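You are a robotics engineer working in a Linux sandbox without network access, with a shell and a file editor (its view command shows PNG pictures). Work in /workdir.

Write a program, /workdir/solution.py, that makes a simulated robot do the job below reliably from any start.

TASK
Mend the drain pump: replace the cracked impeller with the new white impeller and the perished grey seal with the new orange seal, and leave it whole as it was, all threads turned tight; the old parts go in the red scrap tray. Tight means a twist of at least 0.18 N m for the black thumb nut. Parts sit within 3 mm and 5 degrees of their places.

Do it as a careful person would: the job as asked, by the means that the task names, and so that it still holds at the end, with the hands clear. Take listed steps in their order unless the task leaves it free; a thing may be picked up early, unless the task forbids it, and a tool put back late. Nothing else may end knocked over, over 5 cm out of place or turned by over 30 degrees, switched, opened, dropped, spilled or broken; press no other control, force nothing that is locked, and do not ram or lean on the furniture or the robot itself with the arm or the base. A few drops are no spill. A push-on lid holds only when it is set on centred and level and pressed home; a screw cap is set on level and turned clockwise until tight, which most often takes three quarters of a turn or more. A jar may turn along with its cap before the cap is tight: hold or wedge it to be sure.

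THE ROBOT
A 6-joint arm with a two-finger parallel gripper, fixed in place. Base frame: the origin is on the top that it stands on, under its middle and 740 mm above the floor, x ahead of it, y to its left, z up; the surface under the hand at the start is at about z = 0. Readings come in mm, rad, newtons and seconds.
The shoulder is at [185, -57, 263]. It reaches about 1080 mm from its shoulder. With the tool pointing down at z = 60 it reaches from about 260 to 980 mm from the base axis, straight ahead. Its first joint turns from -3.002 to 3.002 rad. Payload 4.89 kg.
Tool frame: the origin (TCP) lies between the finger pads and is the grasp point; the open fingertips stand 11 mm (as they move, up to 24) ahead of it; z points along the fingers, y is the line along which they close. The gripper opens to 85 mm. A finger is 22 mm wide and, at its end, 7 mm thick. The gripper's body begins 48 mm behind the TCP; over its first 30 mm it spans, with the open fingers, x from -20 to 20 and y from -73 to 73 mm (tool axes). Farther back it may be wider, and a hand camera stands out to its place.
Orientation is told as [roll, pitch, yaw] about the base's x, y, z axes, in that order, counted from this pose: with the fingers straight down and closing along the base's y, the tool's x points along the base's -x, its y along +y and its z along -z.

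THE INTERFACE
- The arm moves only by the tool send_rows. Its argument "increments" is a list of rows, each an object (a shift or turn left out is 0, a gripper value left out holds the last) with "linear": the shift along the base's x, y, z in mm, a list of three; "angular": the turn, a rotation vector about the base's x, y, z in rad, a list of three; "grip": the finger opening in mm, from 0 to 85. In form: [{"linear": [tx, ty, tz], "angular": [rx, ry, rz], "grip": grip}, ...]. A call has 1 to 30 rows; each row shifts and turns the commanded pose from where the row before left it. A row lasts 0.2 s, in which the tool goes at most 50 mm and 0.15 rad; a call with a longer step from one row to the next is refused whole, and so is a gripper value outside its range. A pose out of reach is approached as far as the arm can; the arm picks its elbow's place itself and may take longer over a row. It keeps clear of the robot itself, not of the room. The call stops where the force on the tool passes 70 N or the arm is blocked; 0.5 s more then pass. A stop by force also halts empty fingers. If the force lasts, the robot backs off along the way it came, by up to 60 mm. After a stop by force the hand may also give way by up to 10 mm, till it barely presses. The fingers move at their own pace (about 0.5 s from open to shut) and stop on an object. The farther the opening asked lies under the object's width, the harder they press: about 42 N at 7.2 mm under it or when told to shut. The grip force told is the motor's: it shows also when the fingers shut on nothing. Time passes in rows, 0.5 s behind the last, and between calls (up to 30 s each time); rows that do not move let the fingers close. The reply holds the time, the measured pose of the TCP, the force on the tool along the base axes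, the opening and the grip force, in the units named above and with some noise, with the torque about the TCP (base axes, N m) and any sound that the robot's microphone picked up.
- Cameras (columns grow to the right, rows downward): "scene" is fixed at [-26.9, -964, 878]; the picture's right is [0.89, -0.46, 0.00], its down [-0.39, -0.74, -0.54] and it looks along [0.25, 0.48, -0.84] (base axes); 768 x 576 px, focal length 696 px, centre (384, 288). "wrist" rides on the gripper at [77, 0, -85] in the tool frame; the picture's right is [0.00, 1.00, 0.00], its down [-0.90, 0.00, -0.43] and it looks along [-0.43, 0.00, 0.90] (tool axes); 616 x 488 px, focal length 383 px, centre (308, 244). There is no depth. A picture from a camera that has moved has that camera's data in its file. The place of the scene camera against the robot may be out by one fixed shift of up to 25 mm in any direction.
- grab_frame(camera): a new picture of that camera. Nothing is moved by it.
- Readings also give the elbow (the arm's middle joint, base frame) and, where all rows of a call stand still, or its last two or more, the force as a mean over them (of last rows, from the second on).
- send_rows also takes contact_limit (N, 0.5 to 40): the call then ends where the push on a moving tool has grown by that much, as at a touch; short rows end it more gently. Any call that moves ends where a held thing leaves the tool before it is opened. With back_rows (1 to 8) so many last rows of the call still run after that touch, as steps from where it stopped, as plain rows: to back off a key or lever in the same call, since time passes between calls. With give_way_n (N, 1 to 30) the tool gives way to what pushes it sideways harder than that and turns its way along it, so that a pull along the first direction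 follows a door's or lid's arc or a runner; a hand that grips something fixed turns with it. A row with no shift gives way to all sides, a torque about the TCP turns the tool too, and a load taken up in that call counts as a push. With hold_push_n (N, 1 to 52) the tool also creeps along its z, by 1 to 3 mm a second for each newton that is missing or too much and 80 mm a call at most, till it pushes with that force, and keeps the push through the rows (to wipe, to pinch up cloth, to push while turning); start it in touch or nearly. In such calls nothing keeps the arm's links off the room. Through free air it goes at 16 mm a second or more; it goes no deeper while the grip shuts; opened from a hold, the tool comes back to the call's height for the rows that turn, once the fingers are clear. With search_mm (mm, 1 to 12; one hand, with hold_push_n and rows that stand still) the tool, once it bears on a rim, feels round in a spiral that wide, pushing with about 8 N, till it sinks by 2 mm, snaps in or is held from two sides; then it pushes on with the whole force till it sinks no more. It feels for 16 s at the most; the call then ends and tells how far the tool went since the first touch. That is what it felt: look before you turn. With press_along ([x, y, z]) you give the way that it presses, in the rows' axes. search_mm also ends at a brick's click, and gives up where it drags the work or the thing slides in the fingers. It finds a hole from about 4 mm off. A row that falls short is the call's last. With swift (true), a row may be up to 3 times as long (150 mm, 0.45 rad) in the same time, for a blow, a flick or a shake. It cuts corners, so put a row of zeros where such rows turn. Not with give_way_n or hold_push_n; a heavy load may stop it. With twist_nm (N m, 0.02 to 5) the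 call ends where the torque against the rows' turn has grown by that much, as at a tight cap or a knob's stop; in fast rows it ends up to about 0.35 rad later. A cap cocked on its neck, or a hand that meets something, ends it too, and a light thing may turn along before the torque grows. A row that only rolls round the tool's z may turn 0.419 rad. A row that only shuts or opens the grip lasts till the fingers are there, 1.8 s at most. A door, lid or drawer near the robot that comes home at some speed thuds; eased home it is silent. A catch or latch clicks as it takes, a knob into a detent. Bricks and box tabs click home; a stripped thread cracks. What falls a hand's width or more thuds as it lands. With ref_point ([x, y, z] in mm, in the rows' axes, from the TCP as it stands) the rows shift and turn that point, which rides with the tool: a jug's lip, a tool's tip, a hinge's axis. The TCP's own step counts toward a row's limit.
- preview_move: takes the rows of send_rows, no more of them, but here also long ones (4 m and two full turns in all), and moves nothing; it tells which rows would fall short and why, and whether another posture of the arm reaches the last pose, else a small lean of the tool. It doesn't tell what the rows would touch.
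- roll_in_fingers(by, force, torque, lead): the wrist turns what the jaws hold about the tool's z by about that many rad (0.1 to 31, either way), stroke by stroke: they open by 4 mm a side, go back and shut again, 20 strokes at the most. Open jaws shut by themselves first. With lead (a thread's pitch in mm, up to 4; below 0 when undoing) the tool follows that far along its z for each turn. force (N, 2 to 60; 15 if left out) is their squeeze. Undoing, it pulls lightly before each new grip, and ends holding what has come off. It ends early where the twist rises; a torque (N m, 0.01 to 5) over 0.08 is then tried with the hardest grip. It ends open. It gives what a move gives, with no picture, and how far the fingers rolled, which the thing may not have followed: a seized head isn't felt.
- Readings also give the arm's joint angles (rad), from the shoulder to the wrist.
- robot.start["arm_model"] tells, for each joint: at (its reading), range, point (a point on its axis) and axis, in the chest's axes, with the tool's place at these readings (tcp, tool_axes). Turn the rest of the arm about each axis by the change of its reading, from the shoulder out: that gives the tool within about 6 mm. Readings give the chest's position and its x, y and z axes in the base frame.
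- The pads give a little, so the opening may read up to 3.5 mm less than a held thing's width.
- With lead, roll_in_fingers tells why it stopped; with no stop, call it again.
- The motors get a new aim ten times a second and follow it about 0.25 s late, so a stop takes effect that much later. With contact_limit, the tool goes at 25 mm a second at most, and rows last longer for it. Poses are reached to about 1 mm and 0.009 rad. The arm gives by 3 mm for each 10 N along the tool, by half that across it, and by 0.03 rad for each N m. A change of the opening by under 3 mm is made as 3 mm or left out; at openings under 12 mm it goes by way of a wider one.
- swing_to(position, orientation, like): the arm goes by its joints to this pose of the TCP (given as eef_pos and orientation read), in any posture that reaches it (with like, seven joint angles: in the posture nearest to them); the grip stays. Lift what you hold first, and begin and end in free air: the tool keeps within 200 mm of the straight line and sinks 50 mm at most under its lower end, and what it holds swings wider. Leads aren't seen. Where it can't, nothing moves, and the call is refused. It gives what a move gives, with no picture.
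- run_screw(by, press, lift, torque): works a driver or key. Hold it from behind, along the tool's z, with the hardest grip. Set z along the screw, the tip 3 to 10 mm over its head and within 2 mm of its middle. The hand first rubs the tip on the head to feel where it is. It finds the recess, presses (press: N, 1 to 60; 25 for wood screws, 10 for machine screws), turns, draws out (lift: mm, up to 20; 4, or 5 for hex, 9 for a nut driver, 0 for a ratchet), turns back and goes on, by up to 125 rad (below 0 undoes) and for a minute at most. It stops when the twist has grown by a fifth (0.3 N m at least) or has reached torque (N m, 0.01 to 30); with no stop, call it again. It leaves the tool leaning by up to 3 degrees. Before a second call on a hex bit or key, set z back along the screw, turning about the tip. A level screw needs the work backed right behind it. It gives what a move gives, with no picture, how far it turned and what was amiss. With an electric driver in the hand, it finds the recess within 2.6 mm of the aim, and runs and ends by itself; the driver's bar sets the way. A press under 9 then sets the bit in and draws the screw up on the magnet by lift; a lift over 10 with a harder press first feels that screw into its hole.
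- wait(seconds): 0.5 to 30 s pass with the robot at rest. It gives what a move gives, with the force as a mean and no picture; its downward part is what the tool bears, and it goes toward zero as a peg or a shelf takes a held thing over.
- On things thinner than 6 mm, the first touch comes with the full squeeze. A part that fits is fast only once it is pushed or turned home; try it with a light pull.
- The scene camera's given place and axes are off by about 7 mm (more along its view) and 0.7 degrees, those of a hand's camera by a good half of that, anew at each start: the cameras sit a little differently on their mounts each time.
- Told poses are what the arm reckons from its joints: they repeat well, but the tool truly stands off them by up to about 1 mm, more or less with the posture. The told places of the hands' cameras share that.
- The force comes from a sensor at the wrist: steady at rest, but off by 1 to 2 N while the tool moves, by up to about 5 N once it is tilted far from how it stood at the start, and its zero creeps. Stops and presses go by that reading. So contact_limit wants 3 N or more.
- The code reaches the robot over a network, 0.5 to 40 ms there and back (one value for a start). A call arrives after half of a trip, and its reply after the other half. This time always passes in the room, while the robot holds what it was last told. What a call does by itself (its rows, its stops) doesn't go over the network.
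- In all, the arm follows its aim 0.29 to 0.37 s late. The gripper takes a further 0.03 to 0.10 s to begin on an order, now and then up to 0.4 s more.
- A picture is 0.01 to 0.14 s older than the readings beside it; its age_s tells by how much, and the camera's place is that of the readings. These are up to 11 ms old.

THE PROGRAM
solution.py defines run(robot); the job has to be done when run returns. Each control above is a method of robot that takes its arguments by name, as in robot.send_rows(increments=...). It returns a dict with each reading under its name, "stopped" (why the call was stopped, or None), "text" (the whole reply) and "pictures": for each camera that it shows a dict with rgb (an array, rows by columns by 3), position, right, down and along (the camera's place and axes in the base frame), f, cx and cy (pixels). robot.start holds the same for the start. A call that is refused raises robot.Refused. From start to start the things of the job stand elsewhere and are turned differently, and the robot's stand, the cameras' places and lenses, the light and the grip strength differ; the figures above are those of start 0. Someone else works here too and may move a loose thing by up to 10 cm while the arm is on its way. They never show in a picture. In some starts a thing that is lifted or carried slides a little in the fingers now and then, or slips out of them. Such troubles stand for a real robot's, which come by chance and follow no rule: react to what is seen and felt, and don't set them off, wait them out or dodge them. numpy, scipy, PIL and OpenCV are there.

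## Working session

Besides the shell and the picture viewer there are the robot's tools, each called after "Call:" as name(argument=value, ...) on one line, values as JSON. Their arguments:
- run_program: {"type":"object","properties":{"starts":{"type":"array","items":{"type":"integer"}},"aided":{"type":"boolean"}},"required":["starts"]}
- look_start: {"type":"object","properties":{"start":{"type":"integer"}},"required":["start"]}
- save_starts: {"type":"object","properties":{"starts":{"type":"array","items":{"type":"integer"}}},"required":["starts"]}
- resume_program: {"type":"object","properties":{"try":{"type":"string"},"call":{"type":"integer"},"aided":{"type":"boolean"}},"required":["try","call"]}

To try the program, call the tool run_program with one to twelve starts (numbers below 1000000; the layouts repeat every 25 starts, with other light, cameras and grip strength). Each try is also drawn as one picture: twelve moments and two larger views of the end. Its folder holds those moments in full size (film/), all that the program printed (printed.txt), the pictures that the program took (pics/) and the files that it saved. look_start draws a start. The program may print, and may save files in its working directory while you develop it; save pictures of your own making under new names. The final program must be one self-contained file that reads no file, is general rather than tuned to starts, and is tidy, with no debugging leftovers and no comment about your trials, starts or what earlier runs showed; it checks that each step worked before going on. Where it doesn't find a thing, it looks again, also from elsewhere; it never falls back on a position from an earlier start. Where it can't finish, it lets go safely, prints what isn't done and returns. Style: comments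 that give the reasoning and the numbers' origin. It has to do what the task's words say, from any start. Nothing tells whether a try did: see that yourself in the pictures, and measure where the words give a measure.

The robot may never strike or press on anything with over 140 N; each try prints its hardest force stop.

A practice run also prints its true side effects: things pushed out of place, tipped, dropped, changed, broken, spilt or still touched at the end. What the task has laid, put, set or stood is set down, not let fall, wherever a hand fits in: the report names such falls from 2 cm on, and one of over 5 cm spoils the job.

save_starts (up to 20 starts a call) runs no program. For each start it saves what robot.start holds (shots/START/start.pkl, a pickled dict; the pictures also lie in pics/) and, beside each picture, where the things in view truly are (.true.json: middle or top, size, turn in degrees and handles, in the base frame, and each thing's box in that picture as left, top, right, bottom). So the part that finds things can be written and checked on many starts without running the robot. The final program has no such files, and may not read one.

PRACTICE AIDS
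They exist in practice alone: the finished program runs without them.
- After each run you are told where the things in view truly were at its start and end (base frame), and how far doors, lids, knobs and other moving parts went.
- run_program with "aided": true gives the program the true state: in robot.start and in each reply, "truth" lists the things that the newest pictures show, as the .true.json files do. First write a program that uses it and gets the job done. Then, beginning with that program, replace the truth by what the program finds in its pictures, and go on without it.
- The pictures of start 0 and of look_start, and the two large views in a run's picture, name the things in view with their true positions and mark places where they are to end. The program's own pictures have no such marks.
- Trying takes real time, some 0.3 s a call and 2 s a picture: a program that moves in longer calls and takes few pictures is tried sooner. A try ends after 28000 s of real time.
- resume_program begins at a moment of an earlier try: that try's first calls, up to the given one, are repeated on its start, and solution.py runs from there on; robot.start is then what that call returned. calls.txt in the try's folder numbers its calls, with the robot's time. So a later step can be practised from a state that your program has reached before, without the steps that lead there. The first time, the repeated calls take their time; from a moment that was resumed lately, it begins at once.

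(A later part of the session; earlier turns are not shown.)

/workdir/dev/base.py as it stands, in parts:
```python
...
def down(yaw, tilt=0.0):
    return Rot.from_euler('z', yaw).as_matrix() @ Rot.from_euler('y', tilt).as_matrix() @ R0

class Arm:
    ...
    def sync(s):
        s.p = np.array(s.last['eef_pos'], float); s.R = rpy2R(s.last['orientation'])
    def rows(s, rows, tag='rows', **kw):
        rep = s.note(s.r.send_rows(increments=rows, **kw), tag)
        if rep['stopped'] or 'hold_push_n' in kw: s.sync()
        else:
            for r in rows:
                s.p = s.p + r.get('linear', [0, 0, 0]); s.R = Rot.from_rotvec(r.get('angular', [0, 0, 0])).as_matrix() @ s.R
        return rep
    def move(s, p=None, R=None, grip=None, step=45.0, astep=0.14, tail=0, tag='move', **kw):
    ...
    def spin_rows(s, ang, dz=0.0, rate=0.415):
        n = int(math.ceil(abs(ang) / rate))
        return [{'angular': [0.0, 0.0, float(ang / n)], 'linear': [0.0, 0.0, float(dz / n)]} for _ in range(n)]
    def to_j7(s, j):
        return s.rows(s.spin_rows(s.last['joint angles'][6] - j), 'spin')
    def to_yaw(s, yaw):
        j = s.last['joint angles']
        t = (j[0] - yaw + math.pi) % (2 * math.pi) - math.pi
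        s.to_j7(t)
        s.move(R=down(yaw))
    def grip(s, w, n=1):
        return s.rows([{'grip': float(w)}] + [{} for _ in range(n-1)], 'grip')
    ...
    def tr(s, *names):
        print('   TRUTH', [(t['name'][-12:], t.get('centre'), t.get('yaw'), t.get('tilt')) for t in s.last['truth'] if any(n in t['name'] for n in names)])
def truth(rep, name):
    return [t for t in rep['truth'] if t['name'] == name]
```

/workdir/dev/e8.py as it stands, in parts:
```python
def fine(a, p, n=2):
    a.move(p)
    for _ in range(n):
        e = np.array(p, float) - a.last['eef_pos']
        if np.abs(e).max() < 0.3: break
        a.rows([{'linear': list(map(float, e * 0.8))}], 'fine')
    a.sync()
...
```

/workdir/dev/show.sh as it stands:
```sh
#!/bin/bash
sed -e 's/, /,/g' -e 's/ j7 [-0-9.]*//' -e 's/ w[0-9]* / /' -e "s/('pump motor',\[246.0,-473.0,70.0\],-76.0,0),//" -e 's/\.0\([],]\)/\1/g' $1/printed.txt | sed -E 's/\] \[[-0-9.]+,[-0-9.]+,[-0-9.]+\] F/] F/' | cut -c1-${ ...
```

Call:
resume_program(try="runs/011_start0", call=319, aided=true)

```text
start 0: the program ran to its end; ended at 555 s after 27 calls; force stops 0; side effects: none; picture: runs/012_start0/film.png
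truly, at the start (base frame, mm): pump motor middle [246.0, -473.0, 70.0], turned -76.0 degrees; new orange seal middle [366.0, -293.0, 15.0], turned -47.0 degrees; grey pump chamber middle [233.0, -476.0, 110.0], turned -76.0 degrees; new white impeller middle [128.0, -357.0, 21.0], turned -79.0 degrees; black thumb nut middle [233.0, -420.0, 126.0], turned -76.0 degrees; black thumb nut middle [259.0, -525.0, 126.0], turned -76.0 degrees; tray top [192.0, -734.0, 13.0], turned -94.0 degrees
truly, at the end (base frame, mm): pump motor middle [246.0, -473.0, 70.0], turned -76.0 degrees; new orange seal middle [246.0, -474.0, 81.0], turned -45.0 degrees; grey pump chamber middle [232.0, -475.0, 112.0], turned -77.0 degrees; black thumb nut middle [233.0, -420.0, 125.0], turned 90.0 degrees; black thumb nut middle [250.0, -241.0, 18.0], turned -17.0 degrees; cracked impeller middle [192.0, -696.0, 25.0], turned -77.0 degrees; perished grey seal middle [189.0, -762.0, 19.0], turned -76.0 degrees; tray top [192.0, -734.0, 13.0], turned -94.0 degrees; pump repair board middle [257.0, -529.0, 5.0], turned -94.0 degrees; drain pump leaflet middle [527.0, -518.0, 133.0], turned -94.0 degrees; red scrap tray middle [192.0, -734.0, 23.0], turned -94.0 degrees
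-420.0, 125.0], 104.0, 0), ('ck thumb nut', [250.0, -241.0, 18.0], -17.0, 0)]
tight t=535.3 w360 [232.7, -419.5, 142.0] [0.002, 0.003, 2.213] F [-1.13, 2.32, -2.44] T [0.0, -0.01, 0.18] g 26.6 41.9 j7 2.59  
   TRUTH [('pump motor', [246.0, -473.0, 70.0], -76.0, 0), ('pump chamber', [232.0, -475.0, 112.0], -77.0, 3), ('ck thumb nut', [233.0, -420.0, 125.0], 102.0, 0), ('ck thumb nut', [250.0, -241.0, 18.0], -17.0, 0)]
tight t=536.8 w364 [232.9, -419.8, 142.1] [-0.002, 0.002, 2.066] F [2.01, 2.81, -2.38] T [0.03, 0.03, 0.21] g 26.3 42.2 j7 2.735  
   TRUTH [('pump motor', [246.0, -473.0, 70.0], -76.0, 0), ('pump chamber', [232.0, -475.0, 112.0], -77.0, 3), ('ck thumb nut', [233.0, -420.0, 125.0], 101.0, 0), ('ck thumb nut', [250.0, -241.0, 18.0], -17.0, 0)]
tight t=538.3 w369 [233.0, -419.9, 142.2] [-0.002, 0.0, 1.916] F [0.2, -0.32, -2.49] T [-0.04, 0.0, 0.19] g 26.3 41.0 j7 2.885  
   TRUTH [('pump motor', [246.0, -473.0, 70.0], -76.0, 0), ('pump chamber', [232.0, -475.0, 112.0], -77.0, 3), ('ck thumb nut', [233.0, -420.0, 125.0], 97.0, 0), ('ck thumb nut', [250.0, -241.0, 18.0], -17.0, 0)]
tight t=539.8 w373 [233.0, -419.9, 142.2] [-0.002, 0.0, 1.765] F [-0.48, -0.47, -2.72] T [0.11, -0.33, 0.19] g 26.3 42.1 j7 3.039  
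   TRUTH [('pump motor', [246.0, -473.0, 70.0], -76.0, 0), ('pump chamber', [232.0, -475.0, 112.0], -77.0, 3), ('ck thumb nut', [233.0, -420.0, 125.0], 91.0, 0), ('ck thumb nut', [250.0, -241.0, 18.0], -17.0, 0)]
tight t=540.6 w376 [233.0, -419.9, 142.2] [-0.003, 0.0, 1.743] F [3.1, 1.2, -1.5] T [0.06, -0.01, 0.21] g 26.3 41.6 j7 3.058  {'out of reach, approached as far as the arm can': 'row 1 (row 1: joint 6 at its end (1 is at the shoulder); short by 1.0 mm and 0.052 rad)'}
   TRUTH [('pump motor', [246.0, -473.0, 70.0], -76.0, 0), ('pump chamber', [232.0, -475.0, 112.0], -77.0, 3), ('ck thumb nut', [233.0, -420.0, 125.0], 90.0, 0), ('ck thumb nut', [250.0, -241.0, 18.0], -17.0, 0)]
   twist [0.08, 0.05, 0.11]
grip t=546.5 w390 [232.8, -419.8, 141.0] [-0.002, 0.0, 1.739] F [-0.14, -0.07, 0.12] T [0.04, -0.02, 0.01] g 40.0 0.1 j7 3.065  
   twist [0.0, 0.01, 0.01]
move t=550.6 w393 [231.6, -420.3, 199.9] [-0.002, 0.0, 1.739] F [0.3, 0.5, -0.1] T [-0.07, 0.03, 0.01] g 40.0 0.1 j7 3.061  
spin t=553.7 w395 [231.7, -420.3, 199.7] [-0.002, -0.002, 0.251] F [0.0, 0.2, -0.2] T [-0.02, -0.01, 0.01] g 40.0 0.1 j7 -1.735  
move t=554.6 w396 [231.6, -420.2, 199.6] [-0.009, -0.007, 0.37] F [0.1, 0.0, 0.1] T [-0.02, 0.01, 0.0] g 40.0 0.1 j7 -1.859
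```

```bash
cd /workdir; bash dev/show.sh runs/012_start0 260 | cut -c1-330
```

```text
clock: 516.5
eef_pos: [232.8,-419.9,143]
orientation: [0.004,0.005,-2.267]
contact_force: [0.5,0,-0.3]
torque: [0,0.06,0.15]
grip_width: 26.6
grip_force: 41.2
joint angles: [-1.482,0.182,0,2.244,2.424,1.566,0.784]
elbow: [73.9,-76,680.8]
joints allow a turn about the tool's z of: [2.269,-3.84]
chest position: [-0,-0.1,263]
chest axes: [[1,0,0],[0,1,0],[0,0,1]]
tight t=518.0 [232.8,-419.9,142.9] F [-0.12,-0.01,0.06] T [0.01,-0.01,0.15] g 26.6 41.8    [('pump chamber',[232,-475,111],-77,3),('ck thumb nut',[233,-420,125],155,0),('ck thumb nut',[250,-241,18],-17,0)]
tight t=519.5 [232.9,-419.9,142.9] F [-0.23,0.19,0.03] T [-0.03,0,0.14] g 26.6 41.9    [('pump chamber',[232,-475,111],-77,3),('ck thumb nut',[233,-420,125],146,0),('ck thumb nut',[250,-241,18],-17,0)]
tight t=521.0 [232.9,-419.9,142.9] F [-0.28,-0.02,0.48] T [-0.02,-0.09,0.14] g 26.6 42.1    [('pump chamber',[232,-475,111],-77,3),('ck thumb nut',[233,-420,125],138,0),('ck thumb nut',[250,-241,18],-17,0)]
tight t=522.5 [232.9,-419.9,142.7] F [-0.23,-0.1,-0.35] T [0.01,-0.01,0.22] g 26.6 42.2    [('pump chamber',[232,-475,111],-77,3),('ck thumb nut',[233,-420,125],131,0),('ck thumb nut',[250,-241,18],-17,0)]
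tight t=524.0 [233.3,-420.1,142] F [0.02,0.04,-0.55] T [-0.02,-0.02,0.24] g 26.6 42.0    [('pump chamber',[232,-475,112],-77,3),('ck thumb nut',[233,-420,125],127,0),('ck thumb nut',[250,-241,18],-17,0)]
tight t=526.4 [233.4,-420.1,141.8] F [0.03,-0.93,-0.51] T [0.07,0.01,0.19] g 26.6 41.6    [('pump chamber',[232,-475,112],-77,3),('ck thumb nut',[233,-420,125],123,0),('ck thumb nut',[250,-241,18],-17,0)]
tight t=527.9 [233.5,-420.1,141.8] F [1.77,-1.4,-2.84] T [0.08,-0.03,0.2] g 26.3 42.4    [('pump chamber',[232,-475,112],-77,3),('ck thumb nut',[233,-420,125],122,0),('ck thumb nut',[250,-241,18],-17,0)]
tight t=529.4 [233,-420,141.9] F [-0.21,-0.31,-2.37] T [-0.08,-0.03,0.21] g 25.9 42.2    [('pump chamber',[232,-475,112],-77,3),('ck thumb nut',[233,-420,125],118,0),('ck thumb nut',[250,-241,18],-17,0)]
tight t=530.8 [233.3,-420.1,141.9] F [1.04,-1.01,-2.96] T [0,-0.05,0.25] g 26.3 42.3    [('pump chamber',[232,-475,112],-77,3),('ck thumb nut',[233,-420,125],112,0),('ck thumb nut',[250,-241,18],-17,0)]
tight t=532.3 [233.4,-420.2,141.8] F [0.06,-0.5,-2.52] T [0.03,0.01,0.24] g 26.6 42.2    [('pump chamber',[232,-475,112],-77,3),('ck thumb nut',[233,-420,125],108,0),('ck thumb nut',[250,-241,18],-17,0)]
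tight t=533.8 [233.5,-420.3,141.7] F [1.73,-1.68,-2.85] T [-0.03,-0.06,0.21] g 26.6 42.2    [('pump chamber',[232,-475,112],-77,3),('ck thumb nut',[233,-420,125],104,0),('ck thumb nut',[250,-241,18],-17,0)]
tight t=535.3 [232.7,-419.5,142] F [-1.13,2.32,-2.44] T [0,-0.01,0.18] g 26.6 41.9    [('pump chamber',[232,-475,112],-77,3),('ck thumb nut',[233,-420,125],102,0),('ck thumb nut',[250,-241,18],-17,0)]
tight t=536.8 [232.9,-419.8,142.1] F [2.01,2.81,-2.38] T [0.03,0.03,0.21] g 26.3 42.2    [('pump chamber',[232,-475,112],-77,3),('ck thumb nut',[233,-420,125],101,0),('ck thumb nut',[250,-241,18],-17,0)]
tight t=538.3 [233,-419.9,142.2] F [0.2,-0.32,-2.49] T [-0.04,0,0.19] g 26.3 41.0    [('pump chamber',[232,-475,112],-77,3),('ck thumb nut',[233,-420,125],97,0),('ck thumb nut',[250,-241,18],-17,0)]
tight t=539.8 [233,-419.9,142.2] F [-0.48,-0.47,-2.72] T [0.11,-0.33,0.19] g 26.3 42.1    [('pump chamber',[232,-475,112],-77,3),('ck thumb nut',[233,-420,125],91,0),('ck thumb nut',[250,-241,18],-17,0)]
tight t=540.6 [233,-419.9,142.2] F [3.1,1.2,-1.5] T [0.06,-0.01,0.21] g 26.3 41.6  {'out of reach,approached as far as the arm can': 'row 1 (row 1: joint 6 at its end (1 is at the shoulder); short by 1.0 mm and 0.052 rad)'}  [('pump chamber',[232,-475,112],-77,3),('ck thumb nut',[233,-420,125],90,0),('ck thumb nut',[250,-241,18]
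   twist [0.08,0.05,0.11]
grip t=546.5 [232.8,-419.8,141] F [-0.14,-0.07,0.12] T [0.04,-0.02,0.01] g 40.0 0.1  
   twist [0,0.01,0.01]
move t=550.6 [231.6,-420.3,199.9] F [0.3,0.5,-0.1] T [-0.07,0.03,0.01] g 40.0 0.1  
spin t=553.7 [231.7,-420.3,199.7] F [0,0.2,-0.2] T [-0.02,-0.01,0.01] g 40.0 0.1  
move t=554.6 [231.6,-420.2,199.6] F [0.1,0,0.1] T [-0.02,0.01,0] g 40.0 0.1  
```

View /workdir/runs/012_start0/n1.png

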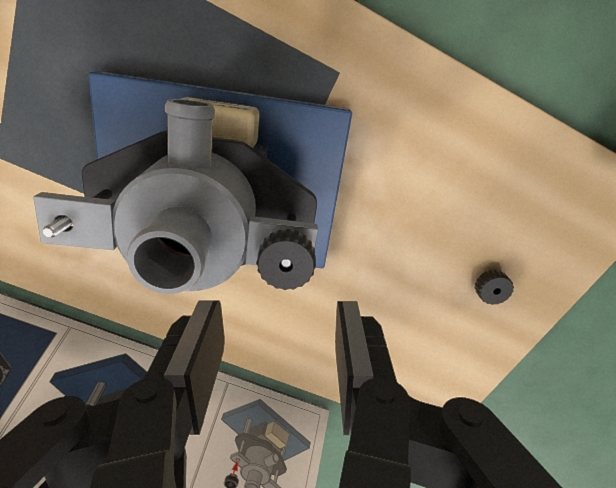

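```bash
cd /workdir; bash dev/show.sh runs/005_start0 240 | head -60; echo; echo ======; bash dev/show.sh runs/011_start0 240 | sed -n 1,75p
```

```text
move t=2.4 [233.6,-420.2,249.6] F [-0.3,0,-0.2] T [-0.02,-0.07,0.01] 45.1 gf 0.1 stop None j [-1.478,-0.01,0,2.105,2.093,1.571,-1.73]
move t=3.8 [233.1,-420,169.2] F [-0.1,-0.2,0.4] T [0.02,-0.02,-0.01] 45.1 gf 0.0 stop None j [-1.48,0.126,0,2.217,2.339,1.567,-1.731]
move t=5.9 [233.2,-420,146.7] F [0.2,-0.3,0.4] T [0.03,0.03,0] 45.1 gf 0.1 stop None j [-1.48,0.175,0,2.239,2.412,1.567,-1.731]
roll t=48.1 [232.3,-419.7,147.1] F [0,-0.3,0.2] T [0.02,0.01,0.02] 40.7 gf 0.1 stop None j [-1.485,0.171,0,2.243,2.414,1.564,-1.726]
clock: 48.1
eef_pos: [232.3,-419.7,147.1]
orientation: [-0.002,-0.007,0.243]
contact_force: [0,-0.3,0.2]
mean force: [0.04,-0.25,0.12]
torque: [0.02,0.01,0.02]
grip_width: 40.7
grip_force: 0.1
joint angles: [-1.485,0.171,0,2.243,2.414,1.564,-1.726]
elbow: [73,-70.8,681.9]
chest position: [-0,-0.1,263]
chest axes: [[1,0,0],[0,1,0],[0,0,1]]
fingers rolled: -6.283
strokes: 4
dict_keys(['stopped','text','clock','eef_pos','orientation','contact_force','mean force','torque','grip_width','grip_force','joint angles','elbow','chest position','chest axes','fingers rolled','strokes','truth','pictures'])
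[('black thumb nut',[233,-420,127],-76,0),('black thumb nut',[259,-525,126],-76,0)]
roll t=82.2 [233,-419.8,147.8] F [-0.2,-0.1,-0.3] T [0,-0.04,0.01] 40.7 gf 0.0 stop None j [-1.485,0.173,0,2.232,2.393,1.559,-1.724]
clock: 82.2
eef_pos: [233,-419.8,147.8]
orientation: [0.012,-0.014,0.237]
contact_force: [-0.2,-0.1,-0.3]
mean force: [-0.09,-0.06,-0.36]
torque: [0,-0.04,0.01]
grip_width: 40.7
grip_force: 0.0
joint angles: [-1.485,0.173,0,2.232,2.393,1.559,-1.724]
elbow: [73,-72.1,681.9]
chest position: [-0,-0.1,263]
chest axes: [[1,0,0],[0,1,0],[0,0,1]]
fingers rolled: -6.283
strokes: 3
dict_keys(['stopped','text','clock','eef_pos','orientation','contact_force','mean force','torque','grip_width','grip_force','joint angles','elbow','chest position','chest axes','fingers rolled','strokes','truth','pictures'])
[('pump motor',[246,-472,70],-76,0),('black thumb nut',[233,-420,128],-75,0),('black thumb nut',[259,-525,126],-76,0)]
roll t=115.4 [232.6,-419.9,148.9] F [-0.6,0.1,-0.4] T [0,-0.08,0.01] 40.7 gf 0.0 stop None j [-1.484,0.173,0,2.225,2.377,1.566,-1.71]
clock: 115.4
eef_pos: [232.6,-419.9,148.9]
orientation: [0.021,-0.009,0.227]
contact_force: [-0.6,0.1,-0.4]
mean force: [-0.39,0.12,-0.3]
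torque: [0,-0.08,0.01]
grip_width: 40.7
grip_force: 0.0
joint angles: [-1.484,0.173,0,2.225,2.377,1.566,-1.71]
elbow: [73,-72.1,681.9]
chest position: [-0,-0.1,263]
chest axes: [[1,0,0],[0,1,0],[0,0,1]]
fingers rolled: -6.283
strokes: 3
dict_keys(['stopped','text','clock','eef_pos','orientation','contact_force','mean force','torque','grip_width','grip_force','joint angles','elbow','chest position','chest axes','fingers rolled','strokes','truth','pictures'])
[('pump motor',[246,-472,70],-76,0),('black thumb nut',[233,-420,129],-74,0),('black thumb nut',[259,-525,126],-76,0)]
roll t=149.1 [233.2,-419.6,149.8] F [0.3,0.2,-0.6] T [-0.07,0.02,0.03] 40.7 gf 0.0 stop None j [-1.482,0.171,0,2.225,2.375,1.567,-1.703]
clock: 149.1
eef_pos: [233.2,-419.6,149.8]
orientation: [0.019,-0.007,0.222]
contact_force: [0.3,0.2,-0.6]

======

move t=354.5 [330,-661.4,200.2] F [-0.3,0.2,-0.4] T [-0.02,-0.06,0] g 45.5 0.1  
move t=355.8 [329.9,-661.3,130.4] F [-0.5,-0.5,-0.1] T [0.06,-0.08,0.03] g 45.5 0.0  
move t=356.7 [330,-661.8,86.8] F [-0.3,-0.2,-0.5] T [0.03,-0.05,0.02] g 45.5 0.0  
fine t=357.6 [329.3,-660.5,86.6] F [0.4,-0.4,0.1] T [0.05,0.04,0] g 45.5 0.0  
fine t=358.5 [329.2,-661.3,86.6] F [-0.1,0,0.2] T [0.01,-0.03,0.02] g 45.5 0.0  
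grip t=360.2 [329.7,-661.4,86.7] F [0.04,-0.12,0.05] T [0.02,-0.03,0.01] g 30.7 41.4  
move t=361.7 [330,-660.2,235.5] F [-0.2,-0.3,-0.8] T [0.03,-0.04,-0.03] g 30.7 41.5  
move t=364.5 [246.9,-472.7,234.6] F [-0.5,-0.3,-1.2] T [0.03,-0.08,-0.01] g 30.7 41.2    [('pump chamber',[234,-477,192],-76,1)]
move t=365.4 [246.9,-473,200.3] F [-0.1,-0.3,-0.9] T [0.04,-0.02,0.03] g 30.7 41.3  
fine t=367.3 [246.1,-472.4,200.2] F [0.4,-0.2,-0.9] T [0.04,0.03,0.03] g 30.7 41.4    [('pump chamber',[233,-476,158],-76,1)]
move t=368.2 [245.9,-472,177.9] F [0.3,-0.1,-0.9] T [0,0.03,0.01] g 30.7 41.7  
fine t=369.1 [246.1,-472.4,178] F [0.2,0.1,-0.6] T [-0.03,0.03,0.03] g 30.7 42.0    [('pump chamber',[233,-476,135],-76,1)]
move t=373.7 [246.2,-473,152.9] F [-0.2,-0.3,0.4] T [0.02,-0.06,0] g 30.7 41.8 stopped in row 20: the force on the tool changed by as much as was asked; t   [(' orange seal',[246,-474,81],-45,0),('pump chamber',[233,-476,110],-76,1)]
move t=375.0 [246.2,-473.3,152.8] F [-0.66,-0.02,4.8] T [0.19,-0.08,0.02] g 30.7 41.3    [(' orange seal',[246,-474,81],-45,0),('pump chamber',[233,-477,110],-76,0)]
move t=376.3 [245.9,-473.3,152.5] F [-1.04,0.97,9.56] T [0.32,-0.03,0.03] g 30.7 41.7    [(' orange seal',[246,-474,81],-45,0),('pump chamber',[233,-477,110],-76,0)]
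move t=377.6 [245.9,-473.2,152.5] F [-2.26,0.52,12.79] T [0.28,-0.06,0.03] g 30.7 41.8    [(' orange seal',[246,-474,81],-45,0),('pump chamber',[233,-477,110],-76,0)]
grip t=379.1 [245.9,-473.2,152.4] F [-0.48,-0.06,0.42] T [-0.02,-0.06,0.01] g 44.8 0.1  
move t=380.2 [245.9,-472.2,200.1] F [-0.2,0.2,-0.7] T [-0.03,-0.06,0] g 44.8 0.1    [(' orange seal',[246,-474,81],-45,0),('pump chamber',[233,-477,110],-76,0)]
move t=381.7 [249.9,-299.9,199.6] F [-0.2,-0.4,-0.2] T [0.07,-0.04,0.02] g 40.0 0.0  
move t=383.2 [249.8,-299.5,80] F [-0.2,-0.2,0.4] T [0.02,-0.03,0.02] g 40.0 0.1  
move t=384.1 [250,-300,38.4] F [-0.3,0.1,0.2] T [-0.01,-0.05,0.01] g 40.0 0.0  
fine t=385.0 [250,-299.9,38.4] F [-0.3,0,0.1] T [0.01,-0.06,0.02] g 40.0 0.0  
fine t=385.9 [251,-300.3,38.4] F [-0.4,0.4,-0.1] T [-0.06,-0.08,0.02] g 40.0 0.1  
grip t=387.4 [251,-300.2,38.4] F [-0.28,0.26,0.25] T [-0.02,-0.05,0.02] g 26.6 20.1  
move t=388.9 [250.6,-300.4,184.9] F [-0.2,-0.1,-1] T [0.02,-0.04,0] g 26.6 20.2  
move t=390.1 [232.5,-420.6,184.7] F [-0.4,0,-0.8] T [-0.03,-0.05,0] g 26.6 20.0  
spin t=391.4 [232.7,-420.6,184.6] F [-0.2,0.5,-0.9] T [-0.07,-0.02,0.02] g 26.6 20.8    [('ck thumb nut',[233,-421,164],45,0),('ck thumb nut',[250,-241,18],-17,0)]
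move t=392.4 [233,-419.9,166.2] F [-0.1,0.2,0.1] T [-0.05,-0.04,0.04] g 26.6 20.2  
fine t=393.2 [232.6,-420.8,166.2] F [-0.2,0.4,0.1] T [-0.07,-0.04,0.03] g 26.6 20.5  
fine t=394.1 [233.1,-420,166] F [0,0.4,-0.2] T [-0.08,-0.01,0.03] g 26.6 20.2    [('ck thumb nut',[233,-420,146],45,0),('ck thumb nut',[250,-241,18],-17,0)]
move t=397.7 [233.1,-420.1,152.5] F [-0.3,0.5,0.4] T [-0.01,-0.05,0.02] g 26.6 20.2 stopped in row 15: the force on the tool changed by as much as was asked; t   [('ck thumb nut',[233,-420,132],44,0),('ck thumb nut',[250,-241,18],-17,0)]
rows t=399.0 [233.1,-420.1,152.5] F [-0.19,0.38,0.31] T [0,-0.04,0.02] g 26.6 19.7    [('ck thumb nut',[233,-420,132],44,0),('ck thumb nut',[250,-241,18],-17,0)]
turn t=403.7 [232.9,-420.1,151.4] F [-0.5,0.71,3.32] T [0.02,-0.06,0.04] g 26.6 20.3    [('ck thumb nut',[233,-420,131],78,0),('ck thumb nut',[250,-241,18],-17,0)]
pull t=405.0 [232.9,-420.1,151.5] F [-0.43,-0.47,-2.27] T [0.03,-0.1,-0.01] g 26.6 20.8    [('ck thumb nut',[233,-420,131],78,0),('ck thumb nut',[250,-241,18],-17,0)]
unpull t=405.9 [232.9,-420.1,151.4] F [-0.6,1.2,3] T [0.01,-0.1,-0.01] g 26.6 20.1  
back t=409.7 [233.3,-420,149.9] F [-0.5,-0.2,0] T [-0.01,-0.08,0.02] g 34.0 0.2  
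move t=410.6 [233.2,-420.1,151.1] F [-0.3,-0.2,-0.3] T [0,-0.05,0] g 34.0 0.1  
grip t=412.1 [233,-420.1,151.2] F [-0.42,0.16,0.06] T [-0.02,-0.05,0] g 26.6 19.9  
turn t=419.2 [233.1,-420.2,150.4] F [-0.16,1.17,2.63] T [-0.01,0.03,0.06] g 26.6 19.6    [('ck thumb nut',[233,-420,130],111,0),('ck thumb nut',[250,-241,18],-17,0)]
back t=423.0 [233.3,-420.3,150] F [0,-0.2,-0.4] T [0.01,-0.01,0.02] g 34.0 0.2  
grip t=424.5 [233,-420.3,150.1] F [-0.53,-0.14,-0.02] T [0.04,-0.05,0.01] g 26.6 20.5  
turn t=429.6 [233.1,-420.3,149] F [-0.58,0.77,2.3] T [0.04,0,0.03] g 26.6 20.8    [('ck thumb nut',[233,-420,129],145,0),('ck thumb nut',[250,-241,18],-17,0)]
back t=433.4 [232.7,-420.7,148.3] F [-0.4,-0.6,0.1] T [0.08,-0.09,0] g 34.0 0.1  
grip t=434.9 [232.7,-420.7,148.3] F [-0.22,-0.47,0.05] T [0.05,-0.06,0] g 26.6 20.4  
turn t=440.8 [233.3,-420.7,147.3] F [1.41,-0.22,2.15] T [0.02,-0.11,0.02] g 26.6 20.3    [('ck thumb nut',[233,-420,128],178,0),('ck thumb nut',[250,-241,18],-17,0)]
back t=444.7 [232.6,-420.3,146.9] F [0,0.3,-0.5] T [-0.03,-0.03,0] g 34.0 0.0  
move t=445.6 [232.5,-420.3,146.9] F [0.1,0.1,-0.4] T [0,-0.01,0] g 34.0 0.0  
grip t=447.1 [233.1,-420.4,147.1] F [0.8,0.15,-0.04] T [-0.02,0.08,-0.02] g 26.3 20.2  
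turn t=452.2 [233,-420.2,145.9] F [-0.42,0.56,3.13] T [0,-0.07,0.05] g 26.3 19.3    [('ck thumb nut',[233,-420,127],-147,0),('ck thumb nut',[250,-241,18],-17,0)]
back t=456.0 [232.7,-420.2,145.1] F [-0.2,0.1,-0.6] T [-0.02,-0.05,0.01] g 33.7 0.0  
move t=456.9 [232.7,-420.2,145.1] F [-0.2,0,-0.5] T [-0.02,-0.05,0.01] g 33.7 0.0  
grip t=458.4 [232.7,-420.2,145.1] F [-0.3,0.08,-0.35] T [-0.1,-0.05,0.03] g 25.9 20.6  
turn t=463.5 [233,-420.2,144.2] F [-0.57,1.24,2.93] T [0.02,-0.1,0.04] g 25.9 19.7    [('ck thumb nut',[233,-420,127],-113,0),('ck thumb nut',[250,-241,18],-17,0)]
back t=467.4 [233.2,-420.3,143.5] F [-0.2,0.1,-0.1] T [-0.01,-0.03,0] g 34.4 0.1  
move t=468.3 [233.3,-420.3,144.3] F [-0.4,-0.2,-0.3] T [0.02,-0.05,0.02] g 34.4 0.0  
grip t=469.8 [233,-420.3,144.4] F [-0.84,0.09,0.02] T [0,-0.05,0] g 26.3 19.9  
turn t=475.2 [233.2,-420.4,143.5] F [-0.22,0.23,-0.04] T [-0.03,0.02,0.03] g 26.3 20.2    [('ck thumb nut',[233,-420,126],-80,0),('ck thumb nut',[250,-241,18],-17,0)]
back t=479.1 [233.2,-420.3,142.8] F [0.2,-0.2,0] T [0.02,0.01,0.02] g 34.4 0.1  
move t=480.0 [233.2,-420.3,142.8] F [0.3,0.2,-0.1] T [-0.03,0.02,0.03] g 34.4 0.0  
grip t=481.5 [233,-420.3,142.9] F [0.01,0.02,0.21] T [-0.01,-0.02,0] g 26.3 20.1  
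turn t=482.9 [232.9,-420.1,142.3] F [1.4,-0.6,0.4] T [0.11,0.13,-0.05] g 25.9 20.2 stopped in row 5: the torque grew by the amount asked; the commanded pose i   [('ck thumb nut',[233,-420,125],-155,0),('ck thumb nut',[250,-241,18],-17,0)]
   twist [-0.04,-0.02,-0.01]
rows t=487.0 [232.9,-420.1,142.3] F [0.05,-0.15,-0.36] T [-0.02,-0.03,-0.01] g 34.4 0.0  
spin t=488.7 [232.9,-420.1,142.8] F [0,0.1,0.1] T [-0.02,-0.02,0.03] g 34.4 0.0  
   twist [0.02,0.03,0.02]
grip t=493.0 [233,-420.1,142.9] F [0.15,-0.16,0.28] T [-0.02,-0.06,0] g 26.6 41.9  
   twist [0.03,0.01,0.03]
tight t=497.3 [233,-420.1,142.9] F [-0.4,0.3,0] T [-0.07,-0.06,0.08] g 26.6 41.8    [('ck thumb nut',[233,-420,125],-154,0),('ck thumb nut',[250,-241,18],-17,0)]
tight t=498.6 [233,-420.1,142.9] F [-0.3,0,-0.2] T [-0.01,-0.04,0.08] g 26.6 41.9    [('ck thumb nut',[233,-420,125],-157,0),('ck thumb nut',[250,-241,18],-17,0)]
tight t=499.9 [233,-420.1,142.9] F [-0.2,-0.2,-0.3] T [0.07,-0.04,0.11] g 26.6 41.8    [('ck thumb nut',[233,-420,125],-160,0),('ck thumb nut',[250,-241,18],-17,0)]
tight t=501.1 [233,-420.1,142.9] F [-0.4,-0.4,0] T [0.06,-0.07,0.1] g 26.6 41.2    [('ck thumb nut',[233,-420,125],-163,0),('ck thumb nut',[250,-241,18],-17,0)]
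tight t=502.4 [233,-420.1,142.8] F [-0.2,-0.2,0.1] T [0.02,-0.04,0.12] g 26.6 41.8    [('ck thumb nut',[233,-420,125],-165,0),('ck thumb nut',[250,-241,18],-17,0)]
tight t=503.7 [233,-420.1,142.8] F [0.2,-0.2,0.1] T [0.02,0,0.09] g 26.6 41.9    [('ck thumb nut',[233,-420,125],-168,0),('ck thumb nut',[250,-241,18],-17,0)]
tight t=505.0 [233,-420.1,142.8] F [-0.2,-0.1,-0.2] T [0.02,-0.04,0.09] g 26.6 41.3    [('ck thumb nut',[233,-420,125],-171,0),('ck thumb nut',[250,-241,18],-17,0)]
```

```bash
cd /workdir; grep -n -E " (475.2|479.1|480.0) s" runs/011_start0/calls.txt; cat > dev/e10.py <<'EOF'
def T(a, name):
    return truth(a.last, name)[0]
def tq(a, n=3):
    v = [a.r.wait(seconds=0.5)['torque'][2] for _ in range(n)]
    print('   twist', v)
    return np.mean(v)
def nz(a, st):
    return [t for t in a.last['truth'] if 'nut' in t['name'] and np.hypot(*(np.array(t['centre'][:2]) - st)) < 10][0]['centre'][2]
def run(robot):
    a = Arm(robot)
    S = [(232.9, -420.2), (258.8, -524.9)]
    a.move([*S[0], 185]); a.to_yaw(0.25)
    src, st = (249.9, -240.4), S[1]
    a.move([*src, 185], down(0.25), grip=40); a.move([*src, 80], tail=1)
    fine(a, [*src, 38.5]); a.grip(24, 2)
    a.move([*src, 185]); a.move([*st, 185]); a.to_j7(-2.85)
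    fine(a, [*st, 160]); a.tr('nut')
    a.move([*st, 145], contact_limit=3, step=1.0); a.tr('nut')
    for k in range(7):
        if k: a.grip(24, 1)
        rep = a.rows(a.spin_rows(-5.7, -0.907), 'turn', twist_nm=0.15); a.tr('nut', 'chamber')
        a.rows([{'grip': 34}]); a.to_j7(-2.85); a.sync()
        a.move([*st, nz(a, st) + 19.5])
    for n, lim in [(1, 0.12), (0, 0.12), (1, 0.2), (0, 0.2), (0, 0.3), (0, 0.4), (0, 0.5)]:
        st = S[n]
        if np.hypot(*(a.p[:2] - st)) > 5:
            a.move([*a.p[:2], 175], grip=36); a.move([*st, 175]); fine(a, [*st, 144])
        a.rows([{'grip': 36}]); a.to_j7(-2.0); a.grip(0, 2); a.tr('nut', 'chamber')
        print('LIM', n, lim)
        a.rows(a.spin_rows(-2.4, -0.38, 0.08), 'tight', twist_nm=lim); a.tr('nut', 'chamber', 'motor'); print(a.last['stopped'])
        tq(a, 2)
        a.rows([{'grip': 36}]); a.sync()
EOF
cat dev/base.py dev/e10.py > solution.py
```

```text
287:287 475.2 s send_rows
288:288 479.1 s send_rows
289:289 480.0 s send_rows
```

Call:
resume_program(try="runs/011_start0", call=289, aided=true)

```text
start 0: the program crashed; ended at 486 s after 5 calls; force stops 0; side effects: none; picture: runs/013_start0/film.png
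truly, at the start (base frame, mm): pump motor middle [246.0, -473.0, 70.0], turned -76.0 degrees; new orange seal middle [366.0, -293.0, 15.0], turned -47.0 degrees; grey pump chamber middle [233.0, -476.0, 110.0], turned -76.0 degrees; new white impeller middle [128.0, -357.0, 21.0], turned -79.0 degrees; black thumb nut middle [233.0, -420.0, 126.0], turned -76.0 degrees; black thumb nut middle [259.0, -525.0, 126.0], turned -76.0 degrees; tray top [192.0, -734.0, 13.0], turned -94.0 degrees
truly, at the end (base frame, mm): pump motor middle [246.0, -473.0, 70.0], turned -76.0 degrees; grey pump chamber middle [232.0, -475.0, 111.0], turned -77.0 degrees; black thumb nut middle [233.0, -420.0, 126.0], turned -80.0 degrees; black thumb nut middle [250.0, -241.0, 18.0], turned -17.0 degrees; cracked impeller middle [192.0, -696.0, 25.0], turned -77.0 degrees; perished grey seal middle [189.0, -762.0, 19.0], turned -76.0 degrees; tray top [192.0, -734.0, 13.0], turned -94.0 degrees; pump repair board middle [257.0, -529.0, 5.0], turned -94.0 degrees; drain pump leaflet middle [527.0, -518.0, 133.0], turned -94.0 degrees
move t=480.9 w244 [232.2, -419.9, 184.5] [-0.002, -0.002, 1.366] F [-0.2, 0.0, -0.6] T [0.0, -0.06, 0.01] g 34.4 0.1 j7 -2.848  
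spin t=482.2 w245 [233.1, -420.2, 184.7] [0.0, 0.002, 0.246] F [-0.1, 0.0, -0.5] T [-0.01, -0.04, 0.01] g 34.4 0.0 j7 -1.726  
move t=483.1 w246 [233.1, -420.2, 184.7] [0.0, 0.002, 0.248] F [0.0, -0.1, -0.3] T [0.0, -0.03, 0.0] g 34.4 0.0 j7 -1.728  
move t=484.8 w247 [249.2, -240.1, 184.9] [-0.002, 0.003, 0.248] F [-0.1, 0.1, -0.4] T [-0.01, -0.03, 0.01] g 40.3 0.1 j7 -1.602  
move t=486.2 w248 [249.5, -240.1, 80.1] [0.002, 0.002, 0.248] F [0.1, 0.1, 0.4] T [-0.02, -0.02, 0.01] g 40.3 0.0 j7 -1.602  
Traceback (most recent call last):
  File "solution.py", line 85, in run
    fine(a, [*src, 38.5]); a.grip(24, 2)
    ^^^^
NameError: name 'fine' is not defined
```

```bash
cd /workdir; bash dev/show.sh $(ls -d runs/* | tail -1) 330 | sed -e "s/stopped in row/SR/" | cut -c1-300
```

```text
move t=480.9 [232.2,-419.9,184.5] F [-0.2,0,-0.6] T [0,-0.06,0.01] g 34.4 0.1  
spin t=482.2 [233.1,-420.2,184.7] F [-0.1,0,-0.5] T [-0.01,-0.04,0.01] g 34.4 0.0  
move t=483.1 [233.1,-420.2,184.7] F [0,-0.1,-0.3] T [0,-0.03,0] g 34.4 0.0  
move t=484.8 [249.2,-240.1,184.9] F [-0.1,0.1,-0.4] T [-0.01,-0.03,0.01] g 40.3 0.1  
move t=486.2 [249.5,-240.1,80.1] F [0.1,0.1,0.4] T [-0.02,-0.02,0.01] g 40.3 0.0  
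Traceback (most recent call last):
  File "solution.py",line 85,in run
    fine(a,[*src,38.5]); a.grip(24,2)
    ^^^^
NameError: name 'fine' is not defined
```

```bash
cd /workdir; cat >> dev/base.py <<'EOF'
def fine(a, p, n=2):
    a.move(p)
    for _ in range(n):
        e = np.array(p, float) - a.last['eef_pos']
        if np.abs(e).max() < 0.3: break
        a.rows([{'linear': list(map(float, e * 0.8))}], 'fine')
    a.sync()
EOF
cat dev/base.py dev/e10.py > solution.py; python3 -m pyflakes solution.py 2>/dev/null | head; python3 -c "import ast;ast.parse(open('solution.py').read())"
```

```text
(no output)
```

Call:
resume_program(try="runs/011_start0", call=289, aided=true)

```text
start 0: the program ran to its end; ended at 637 s after 110 calls; force stops 0; side effects: none; picture: runs/014_start0/film.png
truly, at the start (base frame, mm): pump motor middle [246.0, -473.0, 70.0], turned -76.0 degrees; new orange seal middle [366.0, -293.0, 15.0], turned -47.0 degrees; grey pump chamber middle [233.0, -476.0, 110.0], turned -76.0 degrees; new white impeller middle [128.0, -357.0, 21.0], turned -79.0 degrees; black thumb nut middle [233.0, -420.0, 126.0], turned -76.0 degrees; black thumb nut middle [259.0, -525.0, 126.0], turned -76.0 degrees; tray top [192.0, -734.0, 13.0], turned -94.0 degrees
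truly, at the end (base frame, mm): pump motor middle [246.0, -473.0, 70.0], turned -76.0 degrees; grey pump chamber middle [232.0, -476.0, 110.0], turned -77.0 degrees; black thumb nut middle [233.0, -420.0, 126.0], turned -75.0 degrees; black thumb nut middle [259.0, -525.0, 127.0], turned -34.0 degrees; cracked impeller middle [192.0, -696.0, 25.0], turned -77.0 degrees; perished grey seal middle [189.0, -762.0, 19.0], turned -76.0 degrees; tray top [192.0, -734.0, 13.0], turned -94.0 degrees; pump repair board middle [257.0, -529.0, 5.0], turned -94.0 degrees; drain pump leaflet middle [527.0, -518.0, 133.0], turned -94.0 degrees; red scrap tray middle [192.0, -734.0, 23.0], turned -94.0 degrees
-1.995  
rows t=623.1 w269 [232.8, -420.1, 143.7] [-0.002, -0.004, 0.513] F [-0.33, 0.22, 0.16] T [-0.06, -0.09, 0.02] g 35.9 0.1 j7 -1.995  
spin t=624.0 w269 [232.8, -420.2, 143.7] [-0.002, -0.004, 0.52] F [-0.1, 0.1, -0.1] T [-0.02, -0.04, 0.01] g 35.9 0.1 j7 -2.004  
grip t=625.3 w273 [232.8, -420.1, 143.7] [-0.002, -0.004, 0.522] F [-0.14, 0.27, 0.46] T [0.12, 0.12, 0.16] g 25.9 41.5 j7 -2.004  
   TRUTH [('pump chamber', [232.0, -476.0, 110.0], -77.0, 0), ('ck thumb nut', [233.0, -420.0, 126.0], -75.0, 0), ('ck thumb nut', [259.0, -525.0, 127.0], -34.0, 0)]
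LIM 0 0.4
tight t=626.2 w276 [232.5, -420.3, 143.2] [-0.003, -0.003, 0.485] F [0.2, 0.3, -0.3] T [-0.07, -0.03, -0.33] g 25.9 41.4 j7 -1.969 stopped in row 3: the torque grew by the amount asked; the commanded pose i 
   TRUTH [('pump motor', [246.0, -473.0, 70.0], -76.0, 0), ('pump chamber', [232.0, -476.0, 110.0], -77.0, 0), ('ck thumb nut', [233.0, -420.0, 126.0], -76.0, 0), ('ck thumb nut', [259.0, -525.0, 127.0], -34.0, 0)]
stopped in row 3: the torque grew by the amount asked; the commanded pose is now the measured one
   twist [-0.07, -0.02]
rows t=629.3 w284 [232.6, -420.3, 143.7] [-0.004, -0.005, 0.503] F [-0.19, 0.05, -0.48] T [0.01, -0.04, 0.0] g 35.9 0.0 j7 -1.986  
rows t=630.2 w285 [232.6, -420.2, 143.7] [-0.004, -0.005, 0.503] F [-0.2, 0.11, -0.24] T [-0.04, -0.05, 0.01] g 35.9 0.0 j7 -1.986  
spin t=631.1 w285 [232.6, -420.2, 143.6] [-0.003, -0.005, 0.516] F [0.0, 0.0, -0.2] T [0.0, -0.03, 0.01] g 35.9 0.1 j7 -2.0  
grip t=632.4 w289 [232.6, -420.2, 143.7] [-0.003, -0.005, 0.518] F [-0.2, 0.25, 0.3] T [0.13, 0.14, 0.09] g 25.9 41.8 j7 -2.002  
   TRUTH [('pump chamber', [232.0, -476.0, 110.0], -77.0, 0), ('ck thumb nut', [233.0, -420.0, 126.0], -75.0, 0), ('ck thumb nut', [259.0, -525.0, 127.0], -34.0, 0)]
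LIM 0 0.5
tight t=633.4 w292 [232.7, -420.1, 143.1] [-0.005, -0.005, 0.454] F [-0.2, 0.1, -0.6] T [-0.05, -0.11, -0.23] g 26.3 41.1 j7 -1.937 stopped in row 3: the torque grew by the amount asked; the commanded pose i 
   TRUTH [('pump motor', [246.0, -473.0, 70.0], -76.0, 0), ('pump chamber', [232.0, -476.0, 110.0], -77.0, 1), ('ck thumb nut', [233.0, -420.0, 126.0], -76.0, 0), ('ck thumb nut', [259.0, -525.0, 127.0], -34.0, 0)]
stopped in row 3: the torque grew by the amount asked; the commanded pose is now the measured one
   twist [-0.09, -0.01]
rows t=636.5 w300 [232.7, -420.2, 143.7] [-0.005, -0.005, 0.47] F [-0.3, 0.35, -0.77] T [-0.09, -0.04, 0.01] g 35.9 0.1 j7 -1.953
```

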